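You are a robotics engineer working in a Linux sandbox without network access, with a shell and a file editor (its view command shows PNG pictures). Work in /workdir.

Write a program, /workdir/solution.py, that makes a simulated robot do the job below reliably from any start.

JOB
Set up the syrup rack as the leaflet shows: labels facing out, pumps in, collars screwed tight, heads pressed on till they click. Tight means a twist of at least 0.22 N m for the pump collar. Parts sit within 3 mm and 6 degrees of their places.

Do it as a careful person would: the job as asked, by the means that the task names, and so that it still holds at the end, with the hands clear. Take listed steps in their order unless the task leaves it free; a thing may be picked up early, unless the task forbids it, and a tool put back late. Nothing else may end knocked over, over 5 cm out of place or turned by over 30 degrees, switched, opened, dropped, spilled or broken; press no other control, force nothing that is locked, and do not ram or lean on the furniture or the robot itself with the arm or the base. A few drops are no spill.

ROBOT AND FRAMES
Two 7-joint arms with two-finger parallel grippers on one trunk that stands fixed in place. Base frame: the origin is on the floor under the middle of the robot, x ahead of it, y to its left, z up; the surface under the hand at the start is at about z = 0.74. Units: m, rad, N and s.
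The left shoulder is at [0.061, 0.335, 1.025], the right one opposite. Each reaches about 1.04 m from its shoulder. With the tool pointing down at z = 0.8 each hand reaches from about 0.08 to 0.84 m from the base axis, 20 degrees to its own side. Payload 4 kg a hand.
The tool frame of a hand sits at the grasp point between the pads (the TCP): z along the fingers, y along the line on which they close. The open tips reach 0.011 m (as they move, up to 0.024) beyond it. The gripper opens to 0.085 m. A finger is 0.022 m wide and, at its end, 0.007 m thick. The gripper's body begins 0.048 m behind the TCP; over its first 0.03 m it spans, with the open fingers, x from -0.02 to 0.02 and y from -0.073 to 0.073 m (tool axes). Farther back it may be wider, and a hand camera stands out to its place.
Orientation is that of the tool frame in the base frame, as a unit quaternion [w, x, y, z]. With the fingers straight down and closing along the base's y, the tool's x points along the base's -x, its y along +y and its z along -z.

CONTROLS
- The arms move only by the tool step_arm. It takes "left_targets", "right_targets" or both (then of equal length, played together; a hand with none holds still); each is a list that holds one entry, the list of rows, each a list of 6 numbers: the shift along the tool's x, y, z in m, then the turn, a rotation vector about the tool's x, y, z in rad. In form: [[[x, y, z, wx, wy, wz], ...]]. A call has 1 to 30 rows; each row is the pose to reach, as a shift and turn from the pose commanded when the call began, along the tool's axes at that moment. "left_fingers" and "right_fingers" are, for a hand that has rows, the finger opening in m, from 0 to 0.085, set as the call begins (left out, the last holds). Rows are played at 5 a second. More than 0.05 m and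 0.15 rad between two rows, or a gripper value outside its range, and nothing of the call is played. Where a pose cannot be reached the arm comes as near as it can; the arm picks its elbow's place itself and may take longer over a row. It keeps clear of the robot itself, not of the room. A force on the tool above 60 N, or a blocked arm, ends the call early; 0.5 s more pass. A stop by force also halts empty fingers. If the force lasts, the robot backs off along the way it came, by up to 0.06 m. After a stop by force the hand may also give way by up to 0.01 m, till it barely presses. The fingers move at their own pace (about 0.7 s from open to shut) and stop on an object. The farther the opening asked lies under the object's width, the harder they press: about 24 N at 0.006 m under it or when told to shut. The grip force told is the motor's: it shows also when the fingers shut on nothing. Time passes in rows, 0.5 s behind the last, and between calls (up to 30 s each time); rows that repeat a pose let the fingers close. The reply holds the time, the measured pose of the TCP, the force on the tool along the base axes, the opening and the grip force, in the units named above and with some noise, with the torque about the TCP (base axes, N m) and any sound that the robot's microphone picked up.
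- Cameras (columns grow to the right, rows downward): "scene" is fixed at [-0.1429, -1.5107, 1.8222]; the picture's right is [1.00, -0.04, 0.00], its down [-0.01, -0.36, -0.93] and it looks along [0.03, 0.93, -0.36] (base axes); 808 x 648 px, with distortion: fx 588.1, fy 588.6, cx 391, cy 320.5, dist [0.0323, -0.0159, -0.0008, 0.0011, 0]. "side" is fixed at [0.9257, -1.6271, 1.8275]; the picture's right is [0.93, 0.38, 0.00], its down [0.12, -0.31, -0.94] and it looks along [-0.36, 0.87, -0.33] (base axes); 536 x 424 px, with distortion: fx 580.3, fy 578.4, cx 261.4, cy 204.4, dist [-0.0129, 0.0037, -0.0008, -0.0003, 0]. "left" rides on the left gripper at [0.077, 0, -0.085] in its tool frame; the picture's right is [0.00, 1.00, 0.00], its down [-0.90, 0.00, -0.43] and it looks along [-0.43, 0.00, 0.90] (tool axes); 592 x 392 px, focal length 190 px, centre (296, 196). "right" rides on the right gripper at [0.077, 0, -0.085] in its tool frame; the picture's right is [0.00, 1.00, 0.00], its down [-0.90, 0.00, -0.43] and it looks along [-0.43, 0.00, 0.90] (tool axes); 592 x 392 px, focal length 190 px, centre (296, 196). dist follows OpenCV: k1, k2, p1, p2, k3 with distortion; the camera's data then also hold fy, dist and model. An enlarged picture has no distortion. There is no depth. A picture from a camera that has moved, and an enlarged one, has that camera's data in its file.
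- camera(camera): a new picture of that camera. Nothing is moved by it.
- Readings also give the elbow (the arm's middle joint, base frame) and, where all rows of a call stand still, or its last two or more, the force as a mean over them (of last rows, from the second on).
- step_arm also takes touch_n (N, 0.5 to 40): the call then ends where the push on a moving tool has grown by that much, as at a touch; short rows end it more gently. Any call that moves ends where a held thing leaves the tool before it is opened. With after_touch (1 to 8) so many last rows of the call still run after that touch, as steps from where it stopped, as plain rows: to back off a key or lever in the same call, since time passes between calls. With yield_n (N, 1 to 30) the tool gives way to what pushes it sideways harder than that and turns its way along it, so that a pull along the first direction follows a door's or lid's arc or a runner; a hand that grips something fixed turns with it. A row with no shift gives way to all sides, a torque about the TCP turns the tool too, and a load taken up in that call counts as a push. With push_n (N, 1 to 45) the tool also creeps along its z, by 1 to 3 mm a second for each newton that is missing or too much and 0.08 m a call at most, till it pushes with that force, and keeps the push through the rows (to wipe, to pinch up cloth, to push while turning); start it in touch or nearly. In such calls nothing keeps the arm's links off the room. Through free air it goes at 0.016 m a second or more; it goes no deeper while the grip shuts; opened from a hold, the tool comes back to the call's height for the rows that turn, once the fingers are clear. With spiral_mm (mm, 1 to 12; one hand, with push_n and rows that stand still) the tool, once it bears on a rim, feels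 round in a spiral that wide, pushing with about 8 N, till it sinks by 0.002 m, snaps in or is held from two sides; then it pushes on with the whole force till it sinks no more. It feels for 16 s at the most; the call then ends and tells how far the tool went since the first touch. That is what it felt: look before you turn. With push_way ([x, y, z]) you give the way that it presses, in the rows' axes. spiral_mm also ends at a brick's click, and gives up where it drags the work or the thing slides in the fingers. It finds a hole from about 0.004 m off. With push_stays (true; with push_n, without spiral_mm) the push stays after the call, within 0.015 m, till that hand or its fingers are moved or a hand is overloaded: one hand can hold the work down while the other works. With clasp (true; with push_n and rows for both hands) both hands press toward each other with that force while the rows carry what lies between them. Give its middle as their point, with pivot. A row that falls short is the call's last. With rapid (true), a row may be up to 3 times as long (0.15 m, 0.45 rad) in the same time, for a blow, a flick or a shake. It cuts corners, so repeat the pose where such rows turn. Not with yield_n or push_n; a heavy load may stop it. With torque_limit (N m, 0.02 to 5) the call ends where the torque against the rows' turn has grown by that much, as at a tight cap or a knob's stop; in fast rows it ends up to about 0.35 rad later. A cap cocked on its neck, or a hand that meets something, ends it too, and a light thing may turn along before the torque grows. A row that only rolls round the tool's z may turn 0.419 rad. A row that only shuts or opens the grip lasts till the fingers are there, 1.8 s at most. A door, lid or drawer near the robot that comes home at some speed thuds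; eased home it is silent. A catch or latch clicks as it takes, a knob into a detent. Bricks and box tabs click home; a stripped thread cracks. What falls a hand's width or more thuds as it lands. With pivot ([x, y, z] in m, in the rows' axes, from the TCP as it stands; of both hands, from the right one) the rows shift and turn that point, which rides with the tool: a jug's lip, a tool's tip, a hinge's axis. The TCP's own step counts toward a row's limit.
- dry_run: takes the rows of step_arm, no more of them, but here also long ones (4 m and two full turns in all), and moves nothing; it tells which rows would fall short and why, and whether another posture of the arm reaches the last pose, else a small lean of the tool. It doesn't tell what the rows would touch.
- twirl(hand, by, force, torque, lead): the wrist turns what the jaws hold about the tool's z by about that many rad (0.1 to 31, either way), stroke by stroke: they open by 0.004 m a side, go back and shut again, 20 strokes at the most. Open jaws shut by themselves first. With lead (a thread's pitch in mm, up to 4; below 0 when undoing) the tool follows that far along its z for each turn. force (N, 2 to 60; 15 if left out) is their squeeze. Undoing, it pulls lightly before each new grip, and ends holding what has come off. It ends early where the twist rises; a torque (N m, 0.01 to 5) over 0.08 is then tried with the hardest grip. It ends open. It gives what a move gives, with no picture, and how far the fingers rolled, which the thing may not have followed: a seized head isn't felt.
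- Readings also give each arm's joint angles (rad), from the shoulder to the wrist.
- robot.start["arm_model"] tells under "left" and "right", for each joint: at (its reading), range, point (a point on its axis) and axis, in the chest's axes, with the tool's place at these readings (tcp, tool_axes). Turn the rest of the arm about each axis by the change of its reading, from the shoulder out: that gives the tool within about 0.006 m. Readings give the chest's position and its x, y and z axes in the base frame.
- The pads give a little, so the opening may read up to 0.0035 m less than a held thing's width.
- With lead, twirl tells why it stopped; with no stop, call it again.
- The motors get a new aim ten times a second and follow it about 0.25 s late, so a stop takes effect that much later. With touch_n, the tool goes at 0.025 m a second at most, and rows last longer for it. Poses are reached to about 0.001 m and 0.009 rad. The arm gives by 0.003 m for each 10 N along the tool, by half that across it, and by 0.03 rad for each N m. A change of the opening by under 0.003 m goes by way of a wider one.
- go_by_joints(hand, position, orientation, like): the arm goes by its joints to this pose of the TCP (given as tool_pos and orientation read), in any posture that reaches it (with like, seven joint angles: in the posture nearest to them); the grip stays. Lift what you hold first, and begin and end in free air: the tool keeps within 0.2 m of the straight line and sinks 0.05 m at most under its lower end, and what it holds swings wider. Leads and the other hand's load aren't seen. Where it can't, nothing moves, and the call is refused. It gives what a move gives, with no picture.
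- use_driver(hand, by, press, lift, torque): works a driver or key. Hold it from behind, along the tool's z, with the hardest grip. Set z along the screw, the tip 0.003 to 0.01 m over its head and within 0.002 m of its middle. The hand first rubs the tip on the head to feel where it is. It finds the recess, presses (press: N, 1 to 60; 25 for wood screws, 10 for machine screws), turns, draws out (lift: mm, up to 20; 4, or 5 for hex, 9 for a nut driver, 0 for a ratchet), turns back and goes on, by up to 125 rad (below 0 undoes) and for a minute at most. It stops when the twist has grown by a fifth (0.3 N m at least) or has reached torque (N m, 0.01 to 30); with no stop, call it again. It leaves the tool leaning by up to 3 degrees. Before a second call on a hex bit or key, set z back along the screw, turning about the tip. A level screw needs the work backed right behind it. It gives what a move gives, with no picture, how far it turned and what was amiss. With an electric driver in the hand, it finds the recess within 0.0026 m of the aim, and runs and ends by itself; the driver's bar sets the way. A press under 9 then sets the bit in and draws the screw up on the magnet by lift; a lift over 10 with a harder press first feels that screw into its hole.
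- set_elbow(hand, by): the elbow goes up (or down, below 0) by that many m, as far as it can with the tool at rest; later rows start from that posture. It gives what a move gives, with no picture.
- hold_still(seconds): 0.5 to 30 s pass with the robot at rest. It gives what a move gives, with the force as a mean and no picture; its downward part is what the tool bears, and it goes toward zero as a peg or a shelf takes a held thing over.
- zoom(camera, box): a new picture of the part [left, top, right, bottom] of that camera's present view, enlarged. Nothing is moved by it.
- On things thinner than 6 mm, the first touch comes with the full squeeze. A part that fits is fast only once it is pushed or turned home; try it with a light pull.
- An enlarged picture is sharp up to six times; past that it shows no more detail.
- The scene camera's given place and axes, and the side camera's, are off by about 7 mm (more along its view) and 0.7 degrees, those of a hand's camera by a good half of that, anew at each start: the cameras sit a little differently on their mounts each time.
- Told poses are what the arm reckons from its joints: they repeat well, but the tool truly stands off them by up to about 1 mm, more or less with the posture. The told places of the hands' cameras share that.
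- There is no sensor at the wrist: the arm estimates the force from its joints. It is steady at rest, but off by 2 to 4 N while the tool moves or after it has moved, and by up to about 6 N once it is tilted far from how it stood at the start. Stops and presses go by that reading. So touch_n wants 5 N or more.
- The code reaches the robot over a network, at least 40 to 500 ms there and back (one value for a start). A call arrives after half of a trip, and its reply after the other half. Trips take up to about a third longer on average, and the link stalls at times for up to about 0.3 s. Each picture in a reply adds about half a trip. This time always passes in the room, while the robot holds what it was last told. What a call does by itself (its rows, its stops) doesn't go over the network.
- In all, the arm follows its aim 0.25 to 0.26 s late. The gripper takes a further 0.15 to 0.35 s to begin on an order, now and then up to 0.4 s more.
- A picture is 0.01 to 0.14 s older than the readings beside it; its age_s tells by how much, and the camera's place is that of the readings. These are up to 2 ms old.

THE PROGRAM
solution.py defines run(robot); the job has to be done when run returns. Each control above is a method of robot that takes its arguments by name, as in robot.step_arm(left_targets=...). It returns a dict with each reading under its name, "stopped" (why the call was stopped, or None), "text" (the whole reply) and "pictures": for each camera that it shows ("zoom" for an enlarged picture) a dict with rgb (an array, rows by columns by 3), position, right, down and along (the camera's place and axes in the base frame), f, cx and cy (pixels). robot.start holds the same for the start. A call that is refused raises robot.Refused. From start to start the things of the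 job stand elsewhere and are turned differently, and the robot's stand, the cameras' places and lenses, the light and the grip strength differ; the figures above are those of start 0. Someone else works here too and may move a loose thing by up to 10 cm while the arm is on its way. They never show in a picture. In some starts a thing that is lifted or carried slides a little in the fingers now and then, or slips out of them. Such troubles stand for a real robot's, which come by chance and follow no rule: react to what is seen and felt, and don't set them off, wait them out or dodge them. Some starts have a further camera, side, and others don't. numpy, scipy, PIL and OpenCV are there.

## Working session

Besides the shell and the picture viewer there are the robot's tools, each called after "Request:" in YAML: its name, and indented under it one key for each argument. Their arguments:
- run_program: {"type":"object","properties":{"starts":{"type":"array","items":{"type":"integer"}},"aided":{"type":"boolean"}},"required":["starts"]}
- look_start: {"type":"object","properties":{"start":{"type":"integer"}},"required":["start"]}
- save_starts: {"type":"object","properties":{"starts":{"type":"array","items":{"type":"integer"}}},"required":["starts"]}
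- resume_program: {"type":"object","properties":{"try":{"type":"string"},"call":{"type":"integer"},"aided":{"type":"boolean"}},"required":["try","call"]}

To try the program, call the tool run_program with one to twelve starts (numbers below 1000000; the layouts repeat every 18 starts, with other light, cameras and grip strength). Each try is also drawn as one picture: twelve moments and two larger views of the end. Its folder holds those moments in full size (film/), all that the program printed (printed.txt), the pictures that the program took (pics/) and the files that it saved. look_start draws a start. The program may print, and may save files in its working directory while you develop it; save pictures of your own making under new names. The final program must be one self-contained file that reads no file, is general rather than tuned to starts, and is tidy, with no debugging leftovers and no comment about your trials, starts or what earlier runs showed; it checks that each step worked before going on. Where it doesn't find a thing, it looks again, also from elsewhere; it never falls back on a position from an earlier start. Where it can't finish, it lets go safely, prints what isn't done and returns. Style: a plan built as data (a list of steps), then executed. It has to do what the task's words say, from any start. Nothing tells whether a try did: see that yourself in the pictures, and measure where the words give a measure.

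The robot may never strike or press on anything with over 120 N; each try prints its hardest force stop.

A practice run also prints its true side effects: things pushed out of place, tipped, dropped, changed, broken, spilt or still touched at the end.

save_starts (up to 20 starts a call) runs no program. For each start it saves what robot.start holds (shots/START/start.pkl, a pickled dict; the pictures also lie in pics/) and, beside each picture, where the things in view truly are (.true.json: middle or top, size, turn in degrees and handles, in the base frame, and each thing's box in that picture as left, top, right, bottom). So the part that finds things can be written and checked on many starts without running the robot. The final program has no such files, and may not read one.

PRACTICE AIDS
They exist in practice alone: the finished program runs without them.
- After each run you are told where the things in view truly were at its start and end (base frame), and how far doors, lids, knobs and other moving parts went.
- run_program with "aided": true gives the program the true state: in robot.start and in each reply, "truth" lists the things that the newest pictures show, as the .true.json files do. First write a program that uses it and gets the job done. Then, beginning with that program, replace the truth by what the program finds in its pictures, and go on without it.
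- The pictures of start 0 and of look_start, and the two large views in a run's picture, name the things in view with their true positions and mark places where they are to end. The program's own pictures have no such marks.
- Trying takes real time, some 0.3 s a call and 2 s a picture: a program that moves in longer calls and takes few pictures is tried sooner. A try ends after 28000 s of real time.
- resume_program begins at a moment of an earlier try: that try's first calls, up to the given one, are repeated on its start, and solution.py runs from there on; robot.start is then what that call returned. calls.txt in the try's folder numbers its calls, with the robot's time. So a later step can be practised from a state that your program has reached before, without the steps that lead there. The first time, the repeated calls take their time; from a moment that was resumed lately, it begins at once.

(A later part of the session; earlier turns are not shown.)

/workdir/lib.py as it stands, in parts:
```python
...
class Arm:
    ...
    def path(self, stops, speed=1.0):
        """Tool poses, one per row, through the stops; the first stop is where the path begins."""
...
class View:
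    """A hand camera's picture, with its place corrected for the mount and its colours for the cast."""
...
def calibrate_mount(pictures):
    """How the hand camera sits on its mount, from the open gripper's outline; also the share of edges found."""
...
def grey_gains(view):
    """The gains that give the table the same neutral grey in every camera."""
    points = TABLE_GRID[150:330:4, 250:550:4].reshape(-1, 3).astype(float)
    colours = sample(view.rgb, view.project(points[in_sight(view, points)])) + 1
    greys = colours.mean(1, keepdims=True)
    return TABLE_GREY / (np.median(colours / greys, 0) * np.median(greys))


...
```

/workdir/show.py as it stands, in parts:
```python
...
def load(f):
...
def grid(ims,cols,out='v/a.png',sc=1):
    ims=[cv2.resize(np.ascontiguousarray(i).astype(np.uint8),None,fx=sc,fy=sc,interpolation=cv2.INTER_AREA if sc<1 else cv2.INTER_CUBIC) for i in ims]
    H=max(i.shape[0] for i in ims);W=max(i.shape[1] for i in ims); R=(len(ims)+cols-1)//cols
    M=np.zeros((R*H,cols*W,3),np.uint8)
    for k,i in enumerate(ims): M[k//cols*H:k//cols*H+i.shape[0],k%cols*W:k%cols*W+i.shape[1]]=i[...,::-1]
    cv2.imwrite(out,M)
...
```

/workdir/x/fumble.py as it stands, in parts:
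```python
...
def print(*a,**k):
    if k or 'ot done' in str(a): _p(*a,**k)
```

```bash
cd /workdir; ls runs/027_start182 runs/027_start182/film; ls runs/027_start182/pics | head -12; ls runs/027_start182/pics | wc -l; head -c 1500 runs/027_start182/calls.txt; cat runs/027_start182/pics/$(ls runs/027_start182/pics | grep json | sed -n 9p)
```

```text
runs/027_start182:
calls.txt
film
film.png
pics
printed.txt
solution.py

runs/027_start182/film:
00_0s.png
01_41s.png
02_96s.png
03_143s.png
04_203s.png
05_291s.png
06_449s.png
07_619s.png
08_763s.png
09_892s.png
10_1100s.png
11_1228s.png
000_left.json
000_left.png
000_right.json
000_right.png
000_scene.json
000_scene.png
000_side.json
000_side.png
005_left.json
005_left.png
006_right.json
006_right.png
374
1 9.1 s go_by_joints
2 18.3 s go_by_joints
3 18.5 s camera
4 18.9 s camera
5 19.2 s camera
6 19.9 s zoom
7 21.2 s zoom
8 22.3 s zoom
9 22.8 s zoom
10 23.1 s zoom
11 23.4 s zoom
12 23.7 s zoom
13 24.1 s zoom
14 24.8 s zoom
15 25.6 s zoom
16 26.3 s zoom
17 27.0 s zoom
18 27.7 s camera
19 28.9 s zoom
20 29.3 s zoom
21 29.7 s zoom
22 30.1 s zoom
23 30.6 s zoom
24 31.4 s zoom
25 31.7 s zoom
26 32.0 s zoom
27 32.2 s zoom
28 35.4 s step_arm
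29 37.2 s step_arm
30 37.4 s camera
31 38.5 s zoom
32 38.8 s zoom
33 39.1 s zoom
34 41.5 s step_arm
35 41.6 s camera
36 42.7 s zoom
37 43.0 s zoom
38 43.3 s zoom
39 43.6 s zoom
40 43.9 s zoom
41 46.5 s step_arm
42 49.5 s step_arm
43 49.6 s camera
44 50.8 s zoom
45 51.0 s zoom
46 51.3 s zoom
47 51.6 s zoom
48 55.0 s step_arm
49 57.1 s step_arm
50 57.2 s zoom
51 59.6 s step_arm
52 64.0 s step_arm
53 64.2 s zoom
54 64.5 s camera
55 65.8 s step_arm
56 67.7 s step_arm
57 69.0 s step_arm
58 69.1 s zoom
59 70.7 s step_arm
60 73.6 s step_arm
61 73.8 s zoom
62 74.1 s zoom
63 75.9 s step_arm
64 77.0 s step_arm
65 78.0 s step_arm
66 80.9 s step_arm
67 82.2 s step_arm
68 83.5 s step_arm
69 85.0 s step_arm
70 85.1 s zoom
71 85.4 s zoom
72 89.9 s step_arm
73 93.0 s step_arm
74 93.1 s zoom
75 93.4 s camera
76 94.6 s step_arm
77 96.5 s step_arm
78 97.8 s step_arm
79 98.0 s zoom
80 99.6 s step_arm
81 104.7 s step_arm
82 104.8 s zoom
83 105.2 s zoom
84 106.8 s step_arm
85 107.9 s step_arm
86 109.0 s step_arm
87 111.3 s step_arm
88 113.0 s step_arm
89 114.3 s step_{"position": [0.6073, -0.1996, 1.1905], "right": [-0.0031, -1.0, 0.004], "down": [-0.9991, 0.0028, -0.0422], "along": [0.0422, -0.0042, -0.9991], "f": 790.5, "cx": 66.7, "cy": 254.4, "age_s": 0.046}
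```

View /workdir/runs/027_start182/film.png

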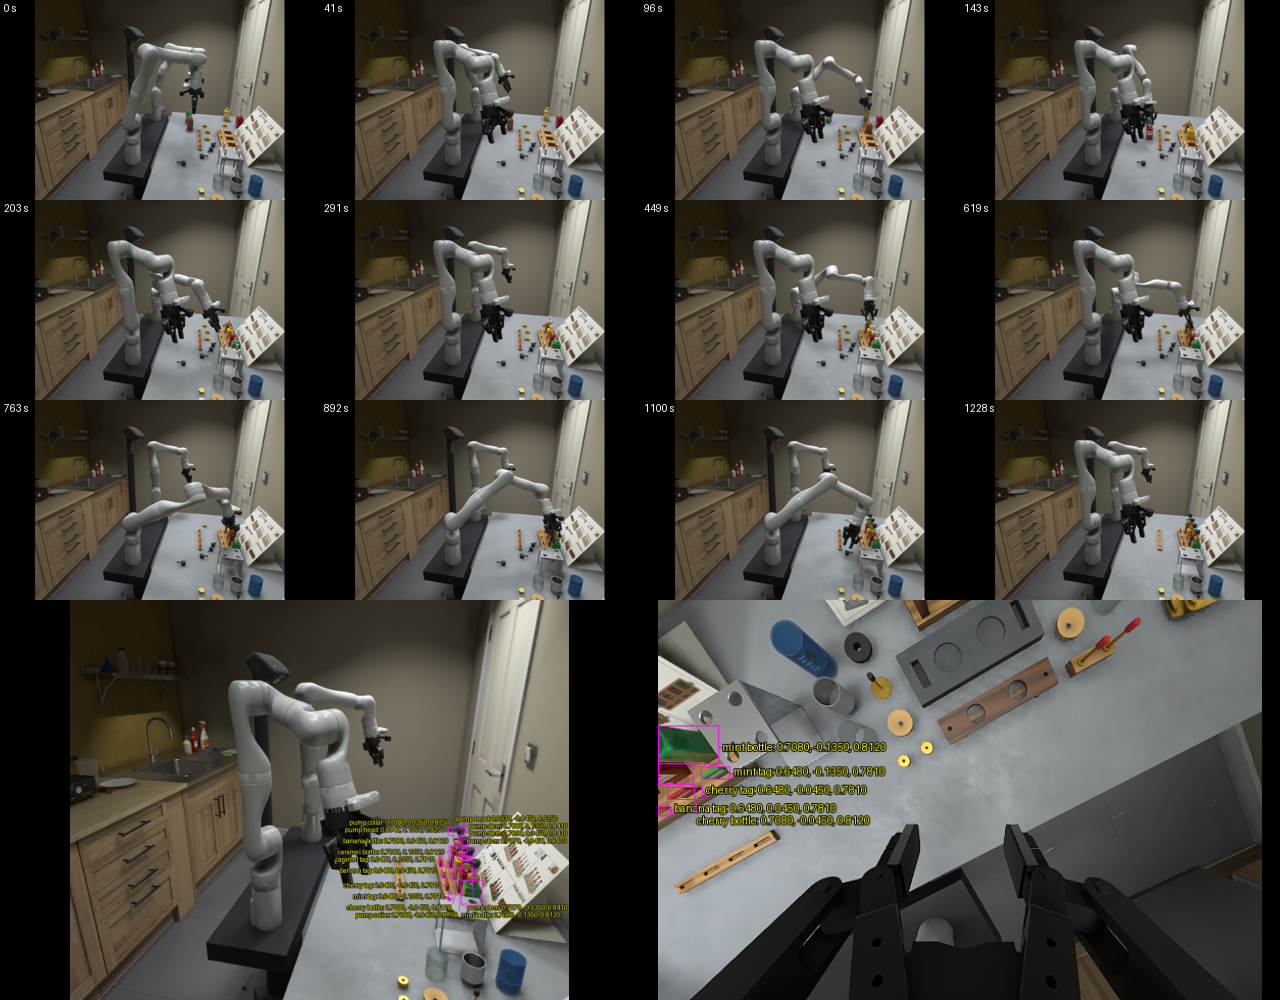

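```bash
cd /workdir && grep -n "def shows_label" -B12 -A26 src/40_find.py; sed -n 21,63p src/20_vision.py; cat > cl.py <<'EOF'
"""pictures of clean runs"""
import json,glob,cv2,numpy as np,sys,os
from functools import cache
import lib,show
def pic(f):
    p=json.load(open(f[:-4]+'.json')); p['rgb']=cv2.imread(f)[...,::-1].copy(); return p
def files(d): return sorted(glob.glob(f'runs/{d}/pics/*.png'),key=lambda f:int(os.path.basename(f).split('_')[0]))
def name(d,n): return glob.glob(f'runs/{d}/pics/{n:03d}_*.png')[0]
@cache
def calib(d,h):
    fs=[f for f in files(d) if f.endswith(h+'.png')][:2]; m=lib.calibrate_mount([pic(f) for f in fs])[0]
    return m,lib.grey_gains(lib.View(pic(fs[1]),m,.085))
def view(d,n,h,gap=.085): m,g=calib(d,h); return lib.View(pic(name(d,n)),m,gap,g)
def aimed(d,point,tol=60):
    for f in files(d):
        p=json.load(open(f[:-4]+'.json')); r=np.array(point)-p['position']; z=r@p['along']
        if 'zoom' in f and z>0 and np.hypot(p['cx']+p['f']*(r@p['right'])/z-296,p['cy']+p['f']*(r@p['down'])/z-196)<tol: yield int(os.path.basename(f).split('_')[0])
def sheet(d,ns,cols,sc):
    ims=[]
    for n in ns:
        im=pic(name(d,n))['rgb']; cv2.putText(im,str(n),(3,24),0,0.9,(255,255,0),2); ims.append(im)
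    show.grid(ims,cols,sc=sc)
if __name__=='__main__': sheet(sys.argv[1],list(map(int,sys.argv[4:])),int(sys.argv[2]),float(sys.argv[3]))
EOF
python3 -c "
import cl
d='027_start182'
a=list(cl.aimed(d,[.385,.33,.806]));b=list(cl.aimed(d,[.708,-.135,.812],25));print(a,b);cl.sheet(d,a[:5]+b[:3],4,.5)"
```

```text
112-    fits = {"flavour": flavour is not None,
113-            "brass": flavour == "banana",
114-            "black": np.median(saturation) < 0.3 and np.percentile(brightness, 15) < 100,
115-            "white": np.percentile(saturation, 65) < 0.3 and np.percentile(brightness, 80) > 70}[kind.colour]
116-    return Thing(kind.shape, frame, kind, flavour if kind.colour == "flavour" else None) if fits else None
117-
118-
119-def label_slant(frame, eye):
120-    """How steeply an eye looks onto a bottle's front."""
121-    return np.arcsin(-unit(apply(inverse(frame), eye) - LABEL.mean((0, 1)))[..., 0])
122-
123-
124:def shows_label(view, frame, screens):
125-    """Whether the front of a bottle at that pose bears the label; None where the view cannot tell."""
126-    points = apply(frame, LABEL.reshape(-1, 3))
127-    if label_slant(frame, view.eye) < np.radians(12) or not in_sight(view, points[::7], screens).all():
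128-        return None
129-    _, saturation, brightness = tone(sample(view.rgb, view.project(points).reshape(*LABEL.shape[:2], 2)))
130-    logs = np.log(brightness + 10)
131-    lettering = np.std(cv2.GaussianBlur(logs, (0, 0), 1) - cv2.GaussianBlur(logs, (0, 0), 5))
132-    if np.median(saturation) > 0.45 or lettering < 0.02:
133-        return False
134-    return True if np.median(saturation) < 0.32 and np.median(brightness) > 75 and lettering > 0.038 else None
135-
136-
137-def looks_bare(view, spot, radius):
138-    points = spot + np.concatenate([ring(radius * share, 0, 24) for share in (0.15, 0.45, 0.75, 1.0)])
139-    if not in_sight(view, points).all():
140-        return False
141-    _, saturation, brightness = tone(sample(view.rgb, view.project(points)))
142-    return saturation.max() < 0.25 and brightness.min() > 0.62 * brightness.max()
class View:
    """A hand camera's picture, with its place corrected for the mount and its colours for the cast."""

    def __init__(self, picture, mount, gap, gains=1.0):
        axes = np.stack([picture["right"], picture["down"], picture["along"]], 1)
        told = pose(picture["position"], Rotation.from_matrix(axes).as_matrix())
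        self.tool, self.gap = told @ inverse(CAMERA), gap
        self.frame = told @ mounted(mount)
        self.eye = self.frame[:3, 3]
        self.focal, self.centre = picture["f"], np.array([picture["cx"], picture["cy"]]) - 0.5
        self.rgb = cv2.GaussianBlur(np.float32(np.multiply(picture["rgb"], gains)), (0, 0), 0.7)
        self.size = np.array(self.rgb.shape[1::-1])

    @property
    def scale(self):
        """Pixels to a metre on the table."""
        return self.focal / (self.eye[2] - TABLE_Z)

    @cached_property
    def ground(self):
        return self.hit(np.indices(self.size).T, TABLE_Z)

    @cached_property
    def slopes(self):
        down, across = np.gradient(np.log(self.rgb + 25), axis=(0, 1))
        return across, down

    def project(self, points):
        local = (points - self.eye) @ self.frame[:3, :3]
        return self.centre + self.focal * local[..., :2] / np.maximum(local[..., 2:], 0.004)

    def ray(self, pixels):
        flat = (np.asarray(pixels, float) - self.centre) / self.focal
        return np.concatenate([flat, np.ones_like(flat[..., :1])], -1) @ self.frame[:3, :3].T

    def hit(self, pixels, height):
        """Where the pixels' rays meet the level plane at that height."""
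        rays = self.ray(pixels)
        return self.eye + rays * ((height - self.eye[2]) / np.minimum(rays[..., 2:], -1e-3))

    def shows(self, pixels, margin=1):
        return ((pixels >= margin) & (pixels <= self.size - 1 - margin)).all(-1)

[26, 31, 157, 163] [168, 177, 180, 704]
```

View /workdir/v/a.png

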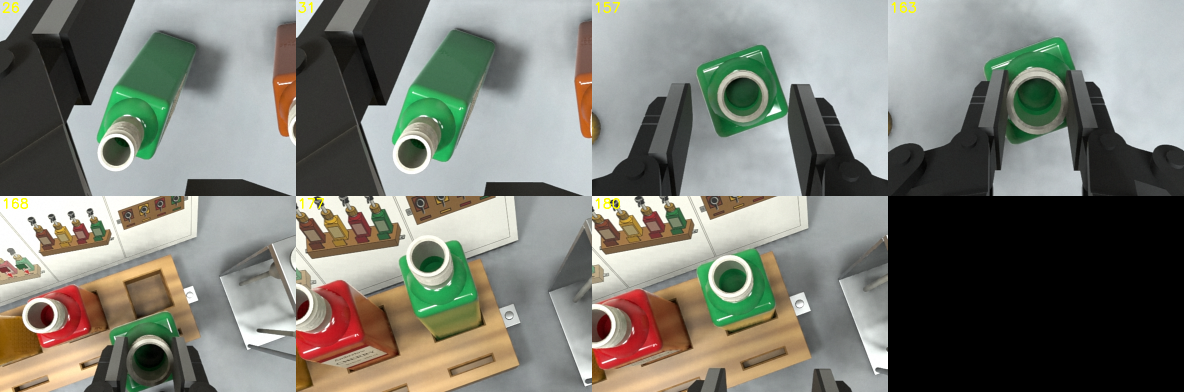

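```bash
cd /workdir; wc -l src/*.py; cat src/80_job.py
```

```text
    99 src/00_head.py
   191 src/10_arm.py
   137 src/20_vision.py
   218 src/30_shapes.py
   138 src/35_parts.py
   142 src/40_find.py
   132 src/45_fallen.py
   118 src/50_plan.py
   243 src/55_legs.py
   187 src/60_scene.py
   389 src/70_hands.py
   280 src/80_job.py
  2274 total


# ---------------------------------------------------------------------------- the job

FLAVOURS = ("caramel", "banana", "cherry", "mint")      # as the leaflet shows them, from the left
THREAD_PITCH, THREAD_TURNS, TIGHT = 0.003, 2.05, 0.22
SNAP_TRAVEL = 0.005
STEP_TIME, JOB_TIME = 600, 2400     # no new attempts after so many seconds
NUDGES = pose(np.r_[np.zeros((1, 3)), ring(0.0022, 0, 4)[[2, 0, 1, 3]]])
WIGGLES = [upright(0, 0, 0, yaw) for yaw in (0.0, 0.045, -0.045)]


@dataclass(frozen=True)
class Step:
    """One part to be brought to its seat: an offset in the rack, or in the part of that pocket it goes onto."""
    part: str
    pocket: int
    onto: str
    offset: tuple
    flavour: str = None
    finish: str = None

    def __str__(self):
        return f"{self.part} of the {FLAVOURS[self.pocket]} syrup"


PLAN = [
    *(Step("bottle", i, "rack", (0, y, POCKET_FLOOR), FLAVOURS[i]) for i, y in enumerate(POCKET_YS)),
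    *(Step("stem", i, "bottle", (0, 0, NECK_TOP)) for i in range(PART_COUNT)),
    *(Step("collar", i, "stem", (0, 0, -0.0065), finish="screw_tight") for i in range(PART_COUNT)),
    *(Step("head", i, "stem", (0, 0, STEM_TOP - 0.005), finish="press_home") for i in range(PART_COUNT)),
    *(Step("tag", i, "rack", (SLOT_X, y, SLOT_FLOOR), FLAVOURS[i]) for i, y in enumerate(POCKET_YS)),
]


class Fitter(Handler):
    """Carries out the steps of the plan."""

    def base(self, step):
        """The thing that the step's part goes onto; None while that is not in its place."""
        return self.scene.fixtures.get(step.onto) or self.scene.seated.get((step.onto, step.pocket))

    def seat(self, step):
        base, earlier = self.base(step), (s for s in PLAN if (s.part, s.pocket) == (step.onto, step.pocket))
        under = base.frame if base else self.seat(next(earlier))
        return pose(apply(under, step.offset), self.scene.fixtures["rack"].frame[:3, :3])

    @contextmanager
    def attempt(self, step):
        try:
            yield
        except Setback as setback:
            print(f"{step}: {setback}")
            self.recover()

    def make_room(self, step):
        """Moves out beforehand any part for the step that would be hard to get at with the bottles in the rack."""
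        kind, scene = KINDS[step.part], self.scene
        later = [*scene.fixtures.values(), *scene.zones,
                 *(Thing(BOTTLE, self.seat(s)) for s in PLAN if s.part == "bottle")]
        for _ in range(6):
            with self.attempt(step):
                self.find_missing()
                shut_in = [part for part in scene.loose(kind) if all(
                    holding_costs(arm, kind, part.frame, *grasps(kind, part.posture), later).min() > 6
                    for arm in self.rig.arms)]
                leg = self.choose_leg(shut_in, self.seat(step), direct=False)
                if leg is None:
                    return
                getattr(self, leg.act)(leg)

    def carry_out(self, step):
        """Tells whether the step got done."""
        kind, scene = KINDS[step.part], self.scene
        if not self.base(step) or (step.part, step.pocket) in scene.seated:
            return False
        self.deadline = self.rig.clock + np.clip(JOB_TIME - self.rig.clock, 30, STEP_TIME)
        for _ in range(16):
            if self.overdue:
                break
            with self.attempt(step):
                if (step.part, step.pocket) not in scene.seated:
                    self.find_missing()
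                    if not scene.loose(kind, step.flavour):
                        scene.sought[kind] = PART_COUNT
                        self.search(lambda: scene.loose(kind, step.flavour))
                    leg = self.choose_leg(scene.loose(kind, step.flavour), self.seat(step))
                    if leg is None:
                        break
                    if leg.act != "seat":
                        getattr(self, leg.act)(leg)
                        continue
                    self.take(leg)
                    self.insert(step, leg)
                if step.finish:
                    getattr(self, step.finish)(leg.arm, leg.part)
                in_place = self.confirm(leg.arm, leg.part) or kind.shape is HEAD and self.turn_straight(step, leg)
                if in_place or step.finish:
                    return in_place
                self.lose(leg.part, "does not sit in its place")
        return False

    def choose_leg(self, parts, seat, direct=True):
        """The next move of one of the parts toward the seat, fallen ones first; None if none can be got at."""
        for part in parts:
            if part.shape is BOTTLE and part.posture == STANDING:
                self.find_label(part)
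        best = None
        for worst_posture in (0.8, 0.1) if parts else ():
            for arm in self.rig.arms:
                if posture_cost(arm.joints) > worst_posture:
                    self.untangle(arm)
            legs = filter(None, [next_leg(self.rig.arms, part, seat, self.scene, direct) for part in parts])
            best = min(legs, key=lambda leg: leg.cost - 15 * (leg.part.posture != STANDING), default=None)
            if best and best.cost < 9:
                break
        return best

    def drawn_back(self, tool, mouth, margin):
        """The tool pose drawn back, as far as there is room, until the load leaves the mouth of its seat in view."""
        eye, ahead = apply(tool, CAMERA[:3, 3]), unit(tool[:3, 0] * [1, 1, 0])
        rays = apply(tool @ self.load.held, self.load.part.shape.corners) - eye
        hidden = eye + rays * (mouth[2] - eye[2]) / rays[:, 2:]
        tools = shifted(tool, -ahead * np.linspace(0, ((hidden - mouth) @ ahead).max() + margin, 8)[:, None])
        room = clearance(tools, self.balls(self.load.arm), self.obstacles())
        return tools[np.cumprod(room >= min(room[0], 0.004)).sum() - 1]

    def insert(self, step, leg):
        """Sights the seat with the part in hand, and lowers the part onto it."""
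        arm, part, kind, base = leg.arm, leg.part, leg.part.kind, self.base(step)
        spin, above = inverse(self.seat(step)) @ leg.target, UP * (kind.depth + ABOVE_SEAT)
        span, spread = (0.13, ON_TABLE * [1, 1, 1, 1, 1, 0.2]) if base.shape is RACK else (0.035, ON_TABLE * 0.8)
        for attempt in range(3):
            mouth = apply(base.frame, [*step.offset[:2], base.shape.corners[:, 2].max()])
            over = shifted(self.seat(step) @ spin @ inverse(self.load.held), above)
            self.travel(arm, self.drawn_back(over, mouth, 0.018 + 0.015 * attempt))
            self.measure_load(in_doubt=attempt > 0)
            if not self.remeasure(arm, base, mouth, span, spread):
                continue
            for nudge in NUDGES[:1] if attempt != 1 else WIGGLES if part.shape is BOTTLE else NUDGES:
                goal = self.seat(step) @ nudge @ spin @ inverse(self.load.held)
                if arm.tool[2, 3] < goal[2, 3] + above[2] - 0.004:
                    arm.go(shifted(arm.aim, UP * (goal[2, 3] + above[2] - arm.tool[2, 3])), speed=0.4)
                stop = arm.settle(shifted(goal, above - UP * 0.002))
                self.check_load()
                unless_stopped(stop)
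                short = self.lower(goal)
                on_rim = abs(short - kind.depth) < 0.0035 and attempt < 2 and not step.finish
                if -0.004 - self.load.slid < short < SLIDE and not on_rim:
                    part.frame = self.seat(step) @ spin
                    self.scene.seated[step.part, step.pocket], self.load = part, None
                    return
                arm.go(shifted(goal, above), speed=0.4)
                self.check_load()
        raise Setback(f"the {kind.name} does not go in")

    def confirm(self, arm, part):
        """Lets go and tells, as seen from the front, whether the part sits in its place with any label facing out."""
        expected, front = part.frame, -self.scene.fixtures["rack"].frame[:3, 0]
        self.let_go(arm, opening(part.kind))
        over, play = arm.aim, np.radians({TAG: 3, HEAD: 4}.get(part.shape, 5.5))
        turns = MAY_HAVE_TURNED[HEAD] if part.shape is HEAD else ()
        for back in {BOTTLE: (0.12, 0.07, 0.16, 0.0), TAG: (0.05, 0.09, 0.07)}.get(part.shape, (0.05, 0.09, 0.0)):
            stops = self.way_to(arm, shifted(over, front * back))
            if stops:
                arm.go(*stops, rest=1)
            there = self.remeasure(arm, part, part.grip, 0.05, ON_TABLE * 0.8, turns)
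            off = inverse(expected) @ part.frame
            if there and length(off[:3, 3]) < 0.003 and abs(yaw_of(off)) < play and (
                    part.shape is not BOTTLE or self.scene.label_in_front(arm, part) is not False):
                return True
            part.frame = expected
        return False

    def screw_tight(self, arm, collar):
        """Turns a collar down stroke by stroke, swinging the leaning hand about its axis, until it holds the twist."""
        kind, things = collar.kind, self.scene.obstacles(collar)
        seat, lean = pose(collar.position), lean_of(arm.aim)
        low, high = HEADINGS[list(sweep(access(arm, seat @ grasp(kind, HEADINGS, lean), opening(kind), things, 0)))]
        loose, ripple, collar.turns = kind.width + 0.009, 0.0, min(collar.turns, THREAD_TURNS)

        def swing(to, row, screwing=False):
            begin = np.arctan2(arm.aim[1, 0], arm.aim[0, 0])
            headings = np.linspace(begin, to, int(abs(to - begin) / row) + 2)[1:]
            turns = np.minimum(collar.turns + screwing * (begin - headings) / (2 * np.pi), THREAD_TURNS)
            return list(shifted(seat @ grasp(kind, headings, lean), -UP * THREAD_PITCH * turns[:, None]))

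        def reach_back(to):
            arm.set_fingers(loose)
            unless_stopped(arm.play(swing(to, 2.8 * ROW_TURN), rapid=True))

        def twist_along(headings):
            readings = []
            for heading in headings:
                rows = swing(heading, ROW_TURN)
                unless_stopped(arm.play(rows + rows[-1:] * 3))
                readings.append((arm.reading("torque")[2], arm.gap))
            return np.transpose(readings)

        def twist_held():
            """The twist against that of the same swing with open fingers, and how the opening ripples over the ribs."""
            headings = (low + high) / 2 + np.radians(np.arange(20, -21, -4.5))
            reach_back(headings[0] + 0.1)
            idle = np.interp(range(len(headings)), range(0, len(headings), 3), twist_along(headings[::3])[0])
            unless_stopped(arm.play(swing(headings[0], ROW_TURN)))
            arm.set_fingers(0.0)
            twists, gaps = twist_along(headings[1:])
            return np.convolve(twists - idle[1:], [0.5, 0.5], "valid").max(), np.ptp(gaps)

        if length(arm.aim[:3, 3] - collar.grip) > 0.04:
            around = swing(high, np.pi)[-1]
            self.travel(arm, shifted(around, UP * HOVER), loose)
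            arm.feel_down(around, 12)
        while collar.turns < THREAD_TURNS + 1.5:
            reach_back(high)
            arm.set_fingers(0.0)
            gap = arm.gap
            unless_stopped(arm.play(swing(low, ROW_TURN, screwing=True)))
            collar.turns += (high - low) / (2 * np.pi)
            if collar.turns > (1 if abs(arm.gap - gap) > 0.0003 else THREAD_TURNS):
                twist, rippled = twist_held()
                ripple += rippled
                if twist >= TIGHT and ripple > 0.0005:
                    collar.frame = shifted(collar.frame, -UP * THREAD_PITCH * THREAD_TURNS)
                    return
        raise Setback("the collar does not come tight")

    def push_down(self, arm, force):
        """Presses down with that force; tells whether something clicked."""
        self.rig.sounds.clear()
        arm.press_down(force)
        return any(word in sound for sound in self.rig.sounds for word in ("snap", "click"))

    def press_home(self, arm, head):
        """Presses a head on till it clicks: first in the grip, then with the shut fingers on its top."""
        clicked = any("snap" in sound for sound in self.rig.sounds[-2:])
        if not clicked and abs(arm.gap - head.kind.width) < 0.003:
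            clicked = self.push_down(arm, 21)
        if not clicked:
            axes = arm.aim[:3, :3]
            self.let_go(arm, opening(head.kind))
            arm.set_fingers(0.0)
            on_top = pose(apply(head.frame, UP * 0.024) - axes @ [-0.011, 0, finger_tip(0.0)], axes)
            unless_stopped(arm.settle(shifted(on_top, UP * 0.006)))
            arm.go(shifted(arm.aim, -UP * 0.014), speed=0.1, touch_n=8)
            clicked = self.push_down(arm, 26) or self.push_down(arm, 36)
            clicked = clicked or arm.tool[2, 3] < on_top[2, 3] - 0.7 * SNAP_TRAVEL
            arm.go(shifted(on_top, UP * 0.008), speed=0.4)
        if not clicked:
            raise Setback("the head does not click")
        head.frame = shifted(head.frame, -UP * SNAP_TRAVEL)

    def turn_straight(self, step, leg):
        """Grips a head that sits askew on its stem and turns its spout to the front; tells whether that worked."""
        arm, head, wanted = leg.arm, leg.part, leg.part.frame
        for _ in range(3):
            with self.attempt(step):
                self.grip(leg)
                amiss = yaw_of(inverse(wanted) @ head.frame)
                arm.go(turned_about(arm.aim, head.position, -UP * amiss), speed=0.3, rest=2)
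                head.frame = wanted
                if self.confirm(arm, head):
                    return True
        return False


def run(robot):
    fitter = Fitter(robot)
    fitter.get_bearings()
    for step in PLAN:
        if step.finish and step.pocket == 0 and "rack" in fitter.scene.fixtures:
            fitter.make_room(step)
    undone = []
    for _, steps in groupby(PLAN, key=lambda step: step.part):
        put_off = [step for step in steps if not fitter.carry_out(step)]
        undone += [step for step in put_off if not fitter.carry_out(step)]
    for arm in fitter.rig.arms:
        with suppress(Setback):
            fitter.park(arm)
    print("Not done: " + ", ".join(map(str, undone)) if undone else "The rack is set up.")
```

```bash
cd /workdir; cat src/60_scene.py
```

```text
# ---------------------------------------------------------------------------- the table

FIXTURES = {"rack": (RACK, 0.6), "stand": (STAND, 0.33), "holder": (HOLDER, 0.4)}
ON_TABLE = np.array([0.003, 0.003, 0, 0, 0, 0.04])
FREE_STANDING, PART_COUNT = ("bottle", "collar", "head"), 4
WORKTOP = np.array([[-0.45, -0.6], [0.27, 0.52]])       # corners of the space around the rack that is searched


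class Scene:
    """What is known about the things on the table."""

    def __init__(self):
        self.fixtures, self.zones, self.parts = {}, [], []
        self.seated = {}            # part for each kind and pocket
        self.overviews, self.ground = [], []
        self.last_seen = None       # place of the part that went missing last
        self.upset = set()          # kinds whose missing parts may lie any way up
        self.sought = dict.fromkeys(KINDS.values(), PART_COUNT)
        self.tried = []             # tool poses with which parts were approached

    def screens(self, *without):
        return [thing for thing in [*self.fixtures.values(), *self.parts] if thing not in without]

    def obstacles(self, *without):
        return self.screens(*without) + self.zones

    def loose(self, kind, flavour=None):
        return [part for part in self.parts if part.kind is kind and part not in self.seated.values()
                and (flavour is None or part.flavour == flavour)]

    def count(self, kind):
        return sum(part.kind is kind for part in self.parts)

    def lacks(self, kind):
        return self.count(kind) < self.sought[kind]

    def missing(self):
        """Kind and flavour of each sort of part that is not all accounted for."""
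        known = {(part.kind, part.flavour) for part in self.parts if part.flavour}
        return [(kind, flavour) for kind in filter(self.lacks, KINDS.values())
                for flavour in (HUES if kind.colour == "flavour" else [None]) if (kind, flavour) not in known]

    def complete(self):
        return not self.missing()

    def forget(self, part):
        self.last_seen, self.overviews = part.position, []
        self.upset.add(part.kind)
        self.sought[part.kind] = PART_COUNT
        self.parts = [other for other in self.parts if other is not part]
        self.seated = {key: other for key, other in self.seated.items() if other is not part}

    def take_in(self, arm):
        """Adds what the arm's camera shows of the things not yet known."""
        view = arm.look()
        for part in self.astray(arm, view):
            self.forget(part)
        for name in FIXTURES:
            if name not in self.fixtures and (name == "rack" or "rack" in self.fixtures):
                self.find_fixture(arm, view, name)
        for kind in map(KINDS.get, FREE_STANDING if "rack" in self.fixtures else ()):
            if kind.shape is BOTTLE or "stand" in self.fixtures and kind not in self.upset:
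                self.find_standing(arm, view, kind)
        for bottle in self.loose(KINDS["bottle"]):
            if bottle.posture == STANDING and not label_known(bottle) and in_sight(view, bottle.middle[None])[0]:
                self.read_label(arm, bottle)
        self.overviews = [view, *self.overviews[:5]]

    def traces(self):
        """Kind, flavour and place of each patch in the newest overview that may be a missing part."""
        view, things = self.overviews[0], [thing for thing in self.obstacles() if thing.shape is not BACKDROP]
        for kind, flavour in self.missing():
            if kind in self.upset:
                points = [place_of(view, mask, things) for mask in patches(view, kind, flavour, things)]
                yield from [(kind, flavour, point) for point in points if self.on_worktop(point)][:3]

    def on_worktop(self, point):
        place = apply(inverse(self.fixtures["rack"].frame), point)[:2]
        return (place == place.clip(*WORKTOP)).all()

    def share_in_sight(self, points, eye):
        return 1 - np.any([behind(thing.shape, thing.frame, eye, points, 0.004) for thing in self.screens()], 0).mean()

    def astray(self, arm, view):
        """The free-standing parts that the view should show where they were last seen, and does not."""
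        def shown(part, view):
            return fit(part.shape, part.frame, [view], ON_TABLE, screens=self.screens(part), reach=0.008)[1] > 0.45

        return [part for name in FREE_STANDING for part in self.loose(KINDS[name])
                if length(part.middle - view.eye) < 0.5
                and in_sight(view, apply(part.frame, part.shape.filling[:40]), self.screens(part)).mean() > 0.9
                and not shown(part, view) and not shown(part, arm.look(part.middle, part.shape.radius + 0.015))]

    def find_fixture(self, arm, view, name):
        shape, least = FIXTURES[name]
        for guess in likely_places(view, shape, least, self.screens(), np.radians(np.arange(-12, 13, 3)))[:3]:
            close = arm.look(apply(guess, shape.loops[0].mean(0)), 0.8 * shape.radius)
            frame, match = fit(shape, guess, [close], ON_TABLE * 0.7, screens=self.screens(), reach=0.006)
            whole = in_sight(close, apply(frame, trace(shape.loops, 0.01)[0]), self.screens()).mean() > 0.8
            if whole and match > 0.5 + 0.3 * least and self.furnish(name, frame, close):
                self.fixtures[name] = Thing(shape, frame)
                self.ground += list(apply(frame, shape.corners))
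                return

    def furnish(self, name, frame, view):
        """Adds what stands in or by a fixture; tells whether the view bears the fixture out."""
        if name == "rack":
            leaflet = measure_leaflet(self.overviews, Thing(RACK, frame))
            self.fixtures["leaflet"] = Thing(LEAFLET, leaflet)
            self.zones.append(Thing(BACKDROP, shifted(frame, (leaflet - frame)[:3, 3] * [0, 1, 0])))
        elif name == "stand":
            self.parts += [Thing(STEM, frame @ pose(hole), KINDS["stem"]) for hole in STAND_HOLES]
            self.zones.append(Thing(NEIGHBOURS, frame))
        else:
            tags = [Thing(TAG, place, KINDS["tag"], flavour_of(*colours_of(view, TAG_EDGE, place, self.screens())[:2]))
                    for place in (frame @ upright(0, y, TAG_FOOT) for y in HOLDER_YS)]
            if {tag.flavour for tag in tags} != set(HUES):
                return False
            self.parts += tags
        return True

    def find_standing(self, arm, view, kind):
        for guess in likely_places(view, kind.shape, 0.45, self.screens()) if self.lacks(kind) else []:
            free = clearance(guess, np.array([[0, 0, 0.012, 0.001]]), self.obstacles()) > 0.005
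            if not (self.lacks(kind) and free and recognise(view, kind, guess, self.screens())):
                continue
            close = arm.look(apply(guess, kind.shape.middle), kind.shape.radius + 0.015)
            frame, match = measure_standing(close, kind, guess[:3, 3], self.screens())
            part = recognise(close, kind, frame, self.screens())
            if part and match > 0.62:
                self.add(part)

    def add(self, part):
        if part.flavour:
            for stale in self.loose(part.kind, part.flavour):
                self.forget(stale)
        if part.shape is BOTTLE:
            part.label_votes = np.zeros(4)
        self.parts.append(part)
        self.ground.append(part.position)

    def read_label(self, arm, bottle):
        """Looks at a bottle's sides and turns its frame so that the likeliest label side is its front."""
        view, screens = arm.look(bottle.middle, 0.085), self.screens(bottle)
        frame, match = fit(BOTTLE, bottle.frame, [view], ON_TABLE, screens=screens, reach=0.008)
        if match < 0.5:
            return False
        sides = [frame @ upright(0, 0, 0, k * np.pi / 2) for k in range(4)]
        bottle.label_votes += [{True: 1, None: 0, False: -1}[shows_label(view, side, screens)] for side in sides]
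        front = bottle.label_votes.argmax()
        bottle.frame, bottle.label_votes = sides[front], np.roll(bottle.label_votes, -front)
        return True

    def label_in_front(self, arm, bottle):
        return shows_label(arm.look(bottle.middle, 0.085), bottle.frame, self.screens(bottle))

    def sides_in_doubt(self, bottle, eye):
        """How many of the sides that may bear the label an eye would see well, up to as many as are needed."""
        doubtful = np.flatnonzero(bottle.label_votes == bottle.label_votes.max())
        count = 0.0
        for side in (bottle.frame @ upright(0, 0, 0, k * np.pi / 2) for k in doubtful):
            slant, corners = label_slant(side, eye), apply(side, LABEL[::29, ::16].reshape(-1, 3))
            if slant > 0.26 and not any(behind(thing.shape, thing.frame, eye, corners, 0.004).any()
                                        for thing in self.screens(bottle)):
                count += min(slant / 0.4, 1)
        return min(count, max(len(doubtful) - 1, 1))

    def bare_spots(self, part):
        """Places between the known things where the pictures show bare table, the roomiest first."""
        spots = TABLE_GRID[::10, ::10].reshape(-1, 3).astype(float)
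        spots = spots[Delaunay(np.array(self.ground)[:, :2]).find_simplex(spots[:, :2]) >= 0]
        room = clearance(pose(spots), np.array([[0, 0, 0.004, 0.001]]), self.obstacles(part), 0.09)
        radius = length(part.shape.corners[:, :2]).max() + 0.008
        chosen = []
        for spot in spots[np.argsort(-room)[:(room > radius).sum()]]:
            if any(length(spot - other) <= 0.05 for other in chosen):
                continue
            if length(spot - part.position) < 0.02 or any(looks_bare(view, spot, radius) for view in self.overviews):
                chosen.append(spot)
        return np.reshape(chosen[:24], (-1, 3))


def label_known(bottle):
    votes = bottle.label_votes
    return votes[0] >= 0 and votes[0] > votes[1:].max()
```

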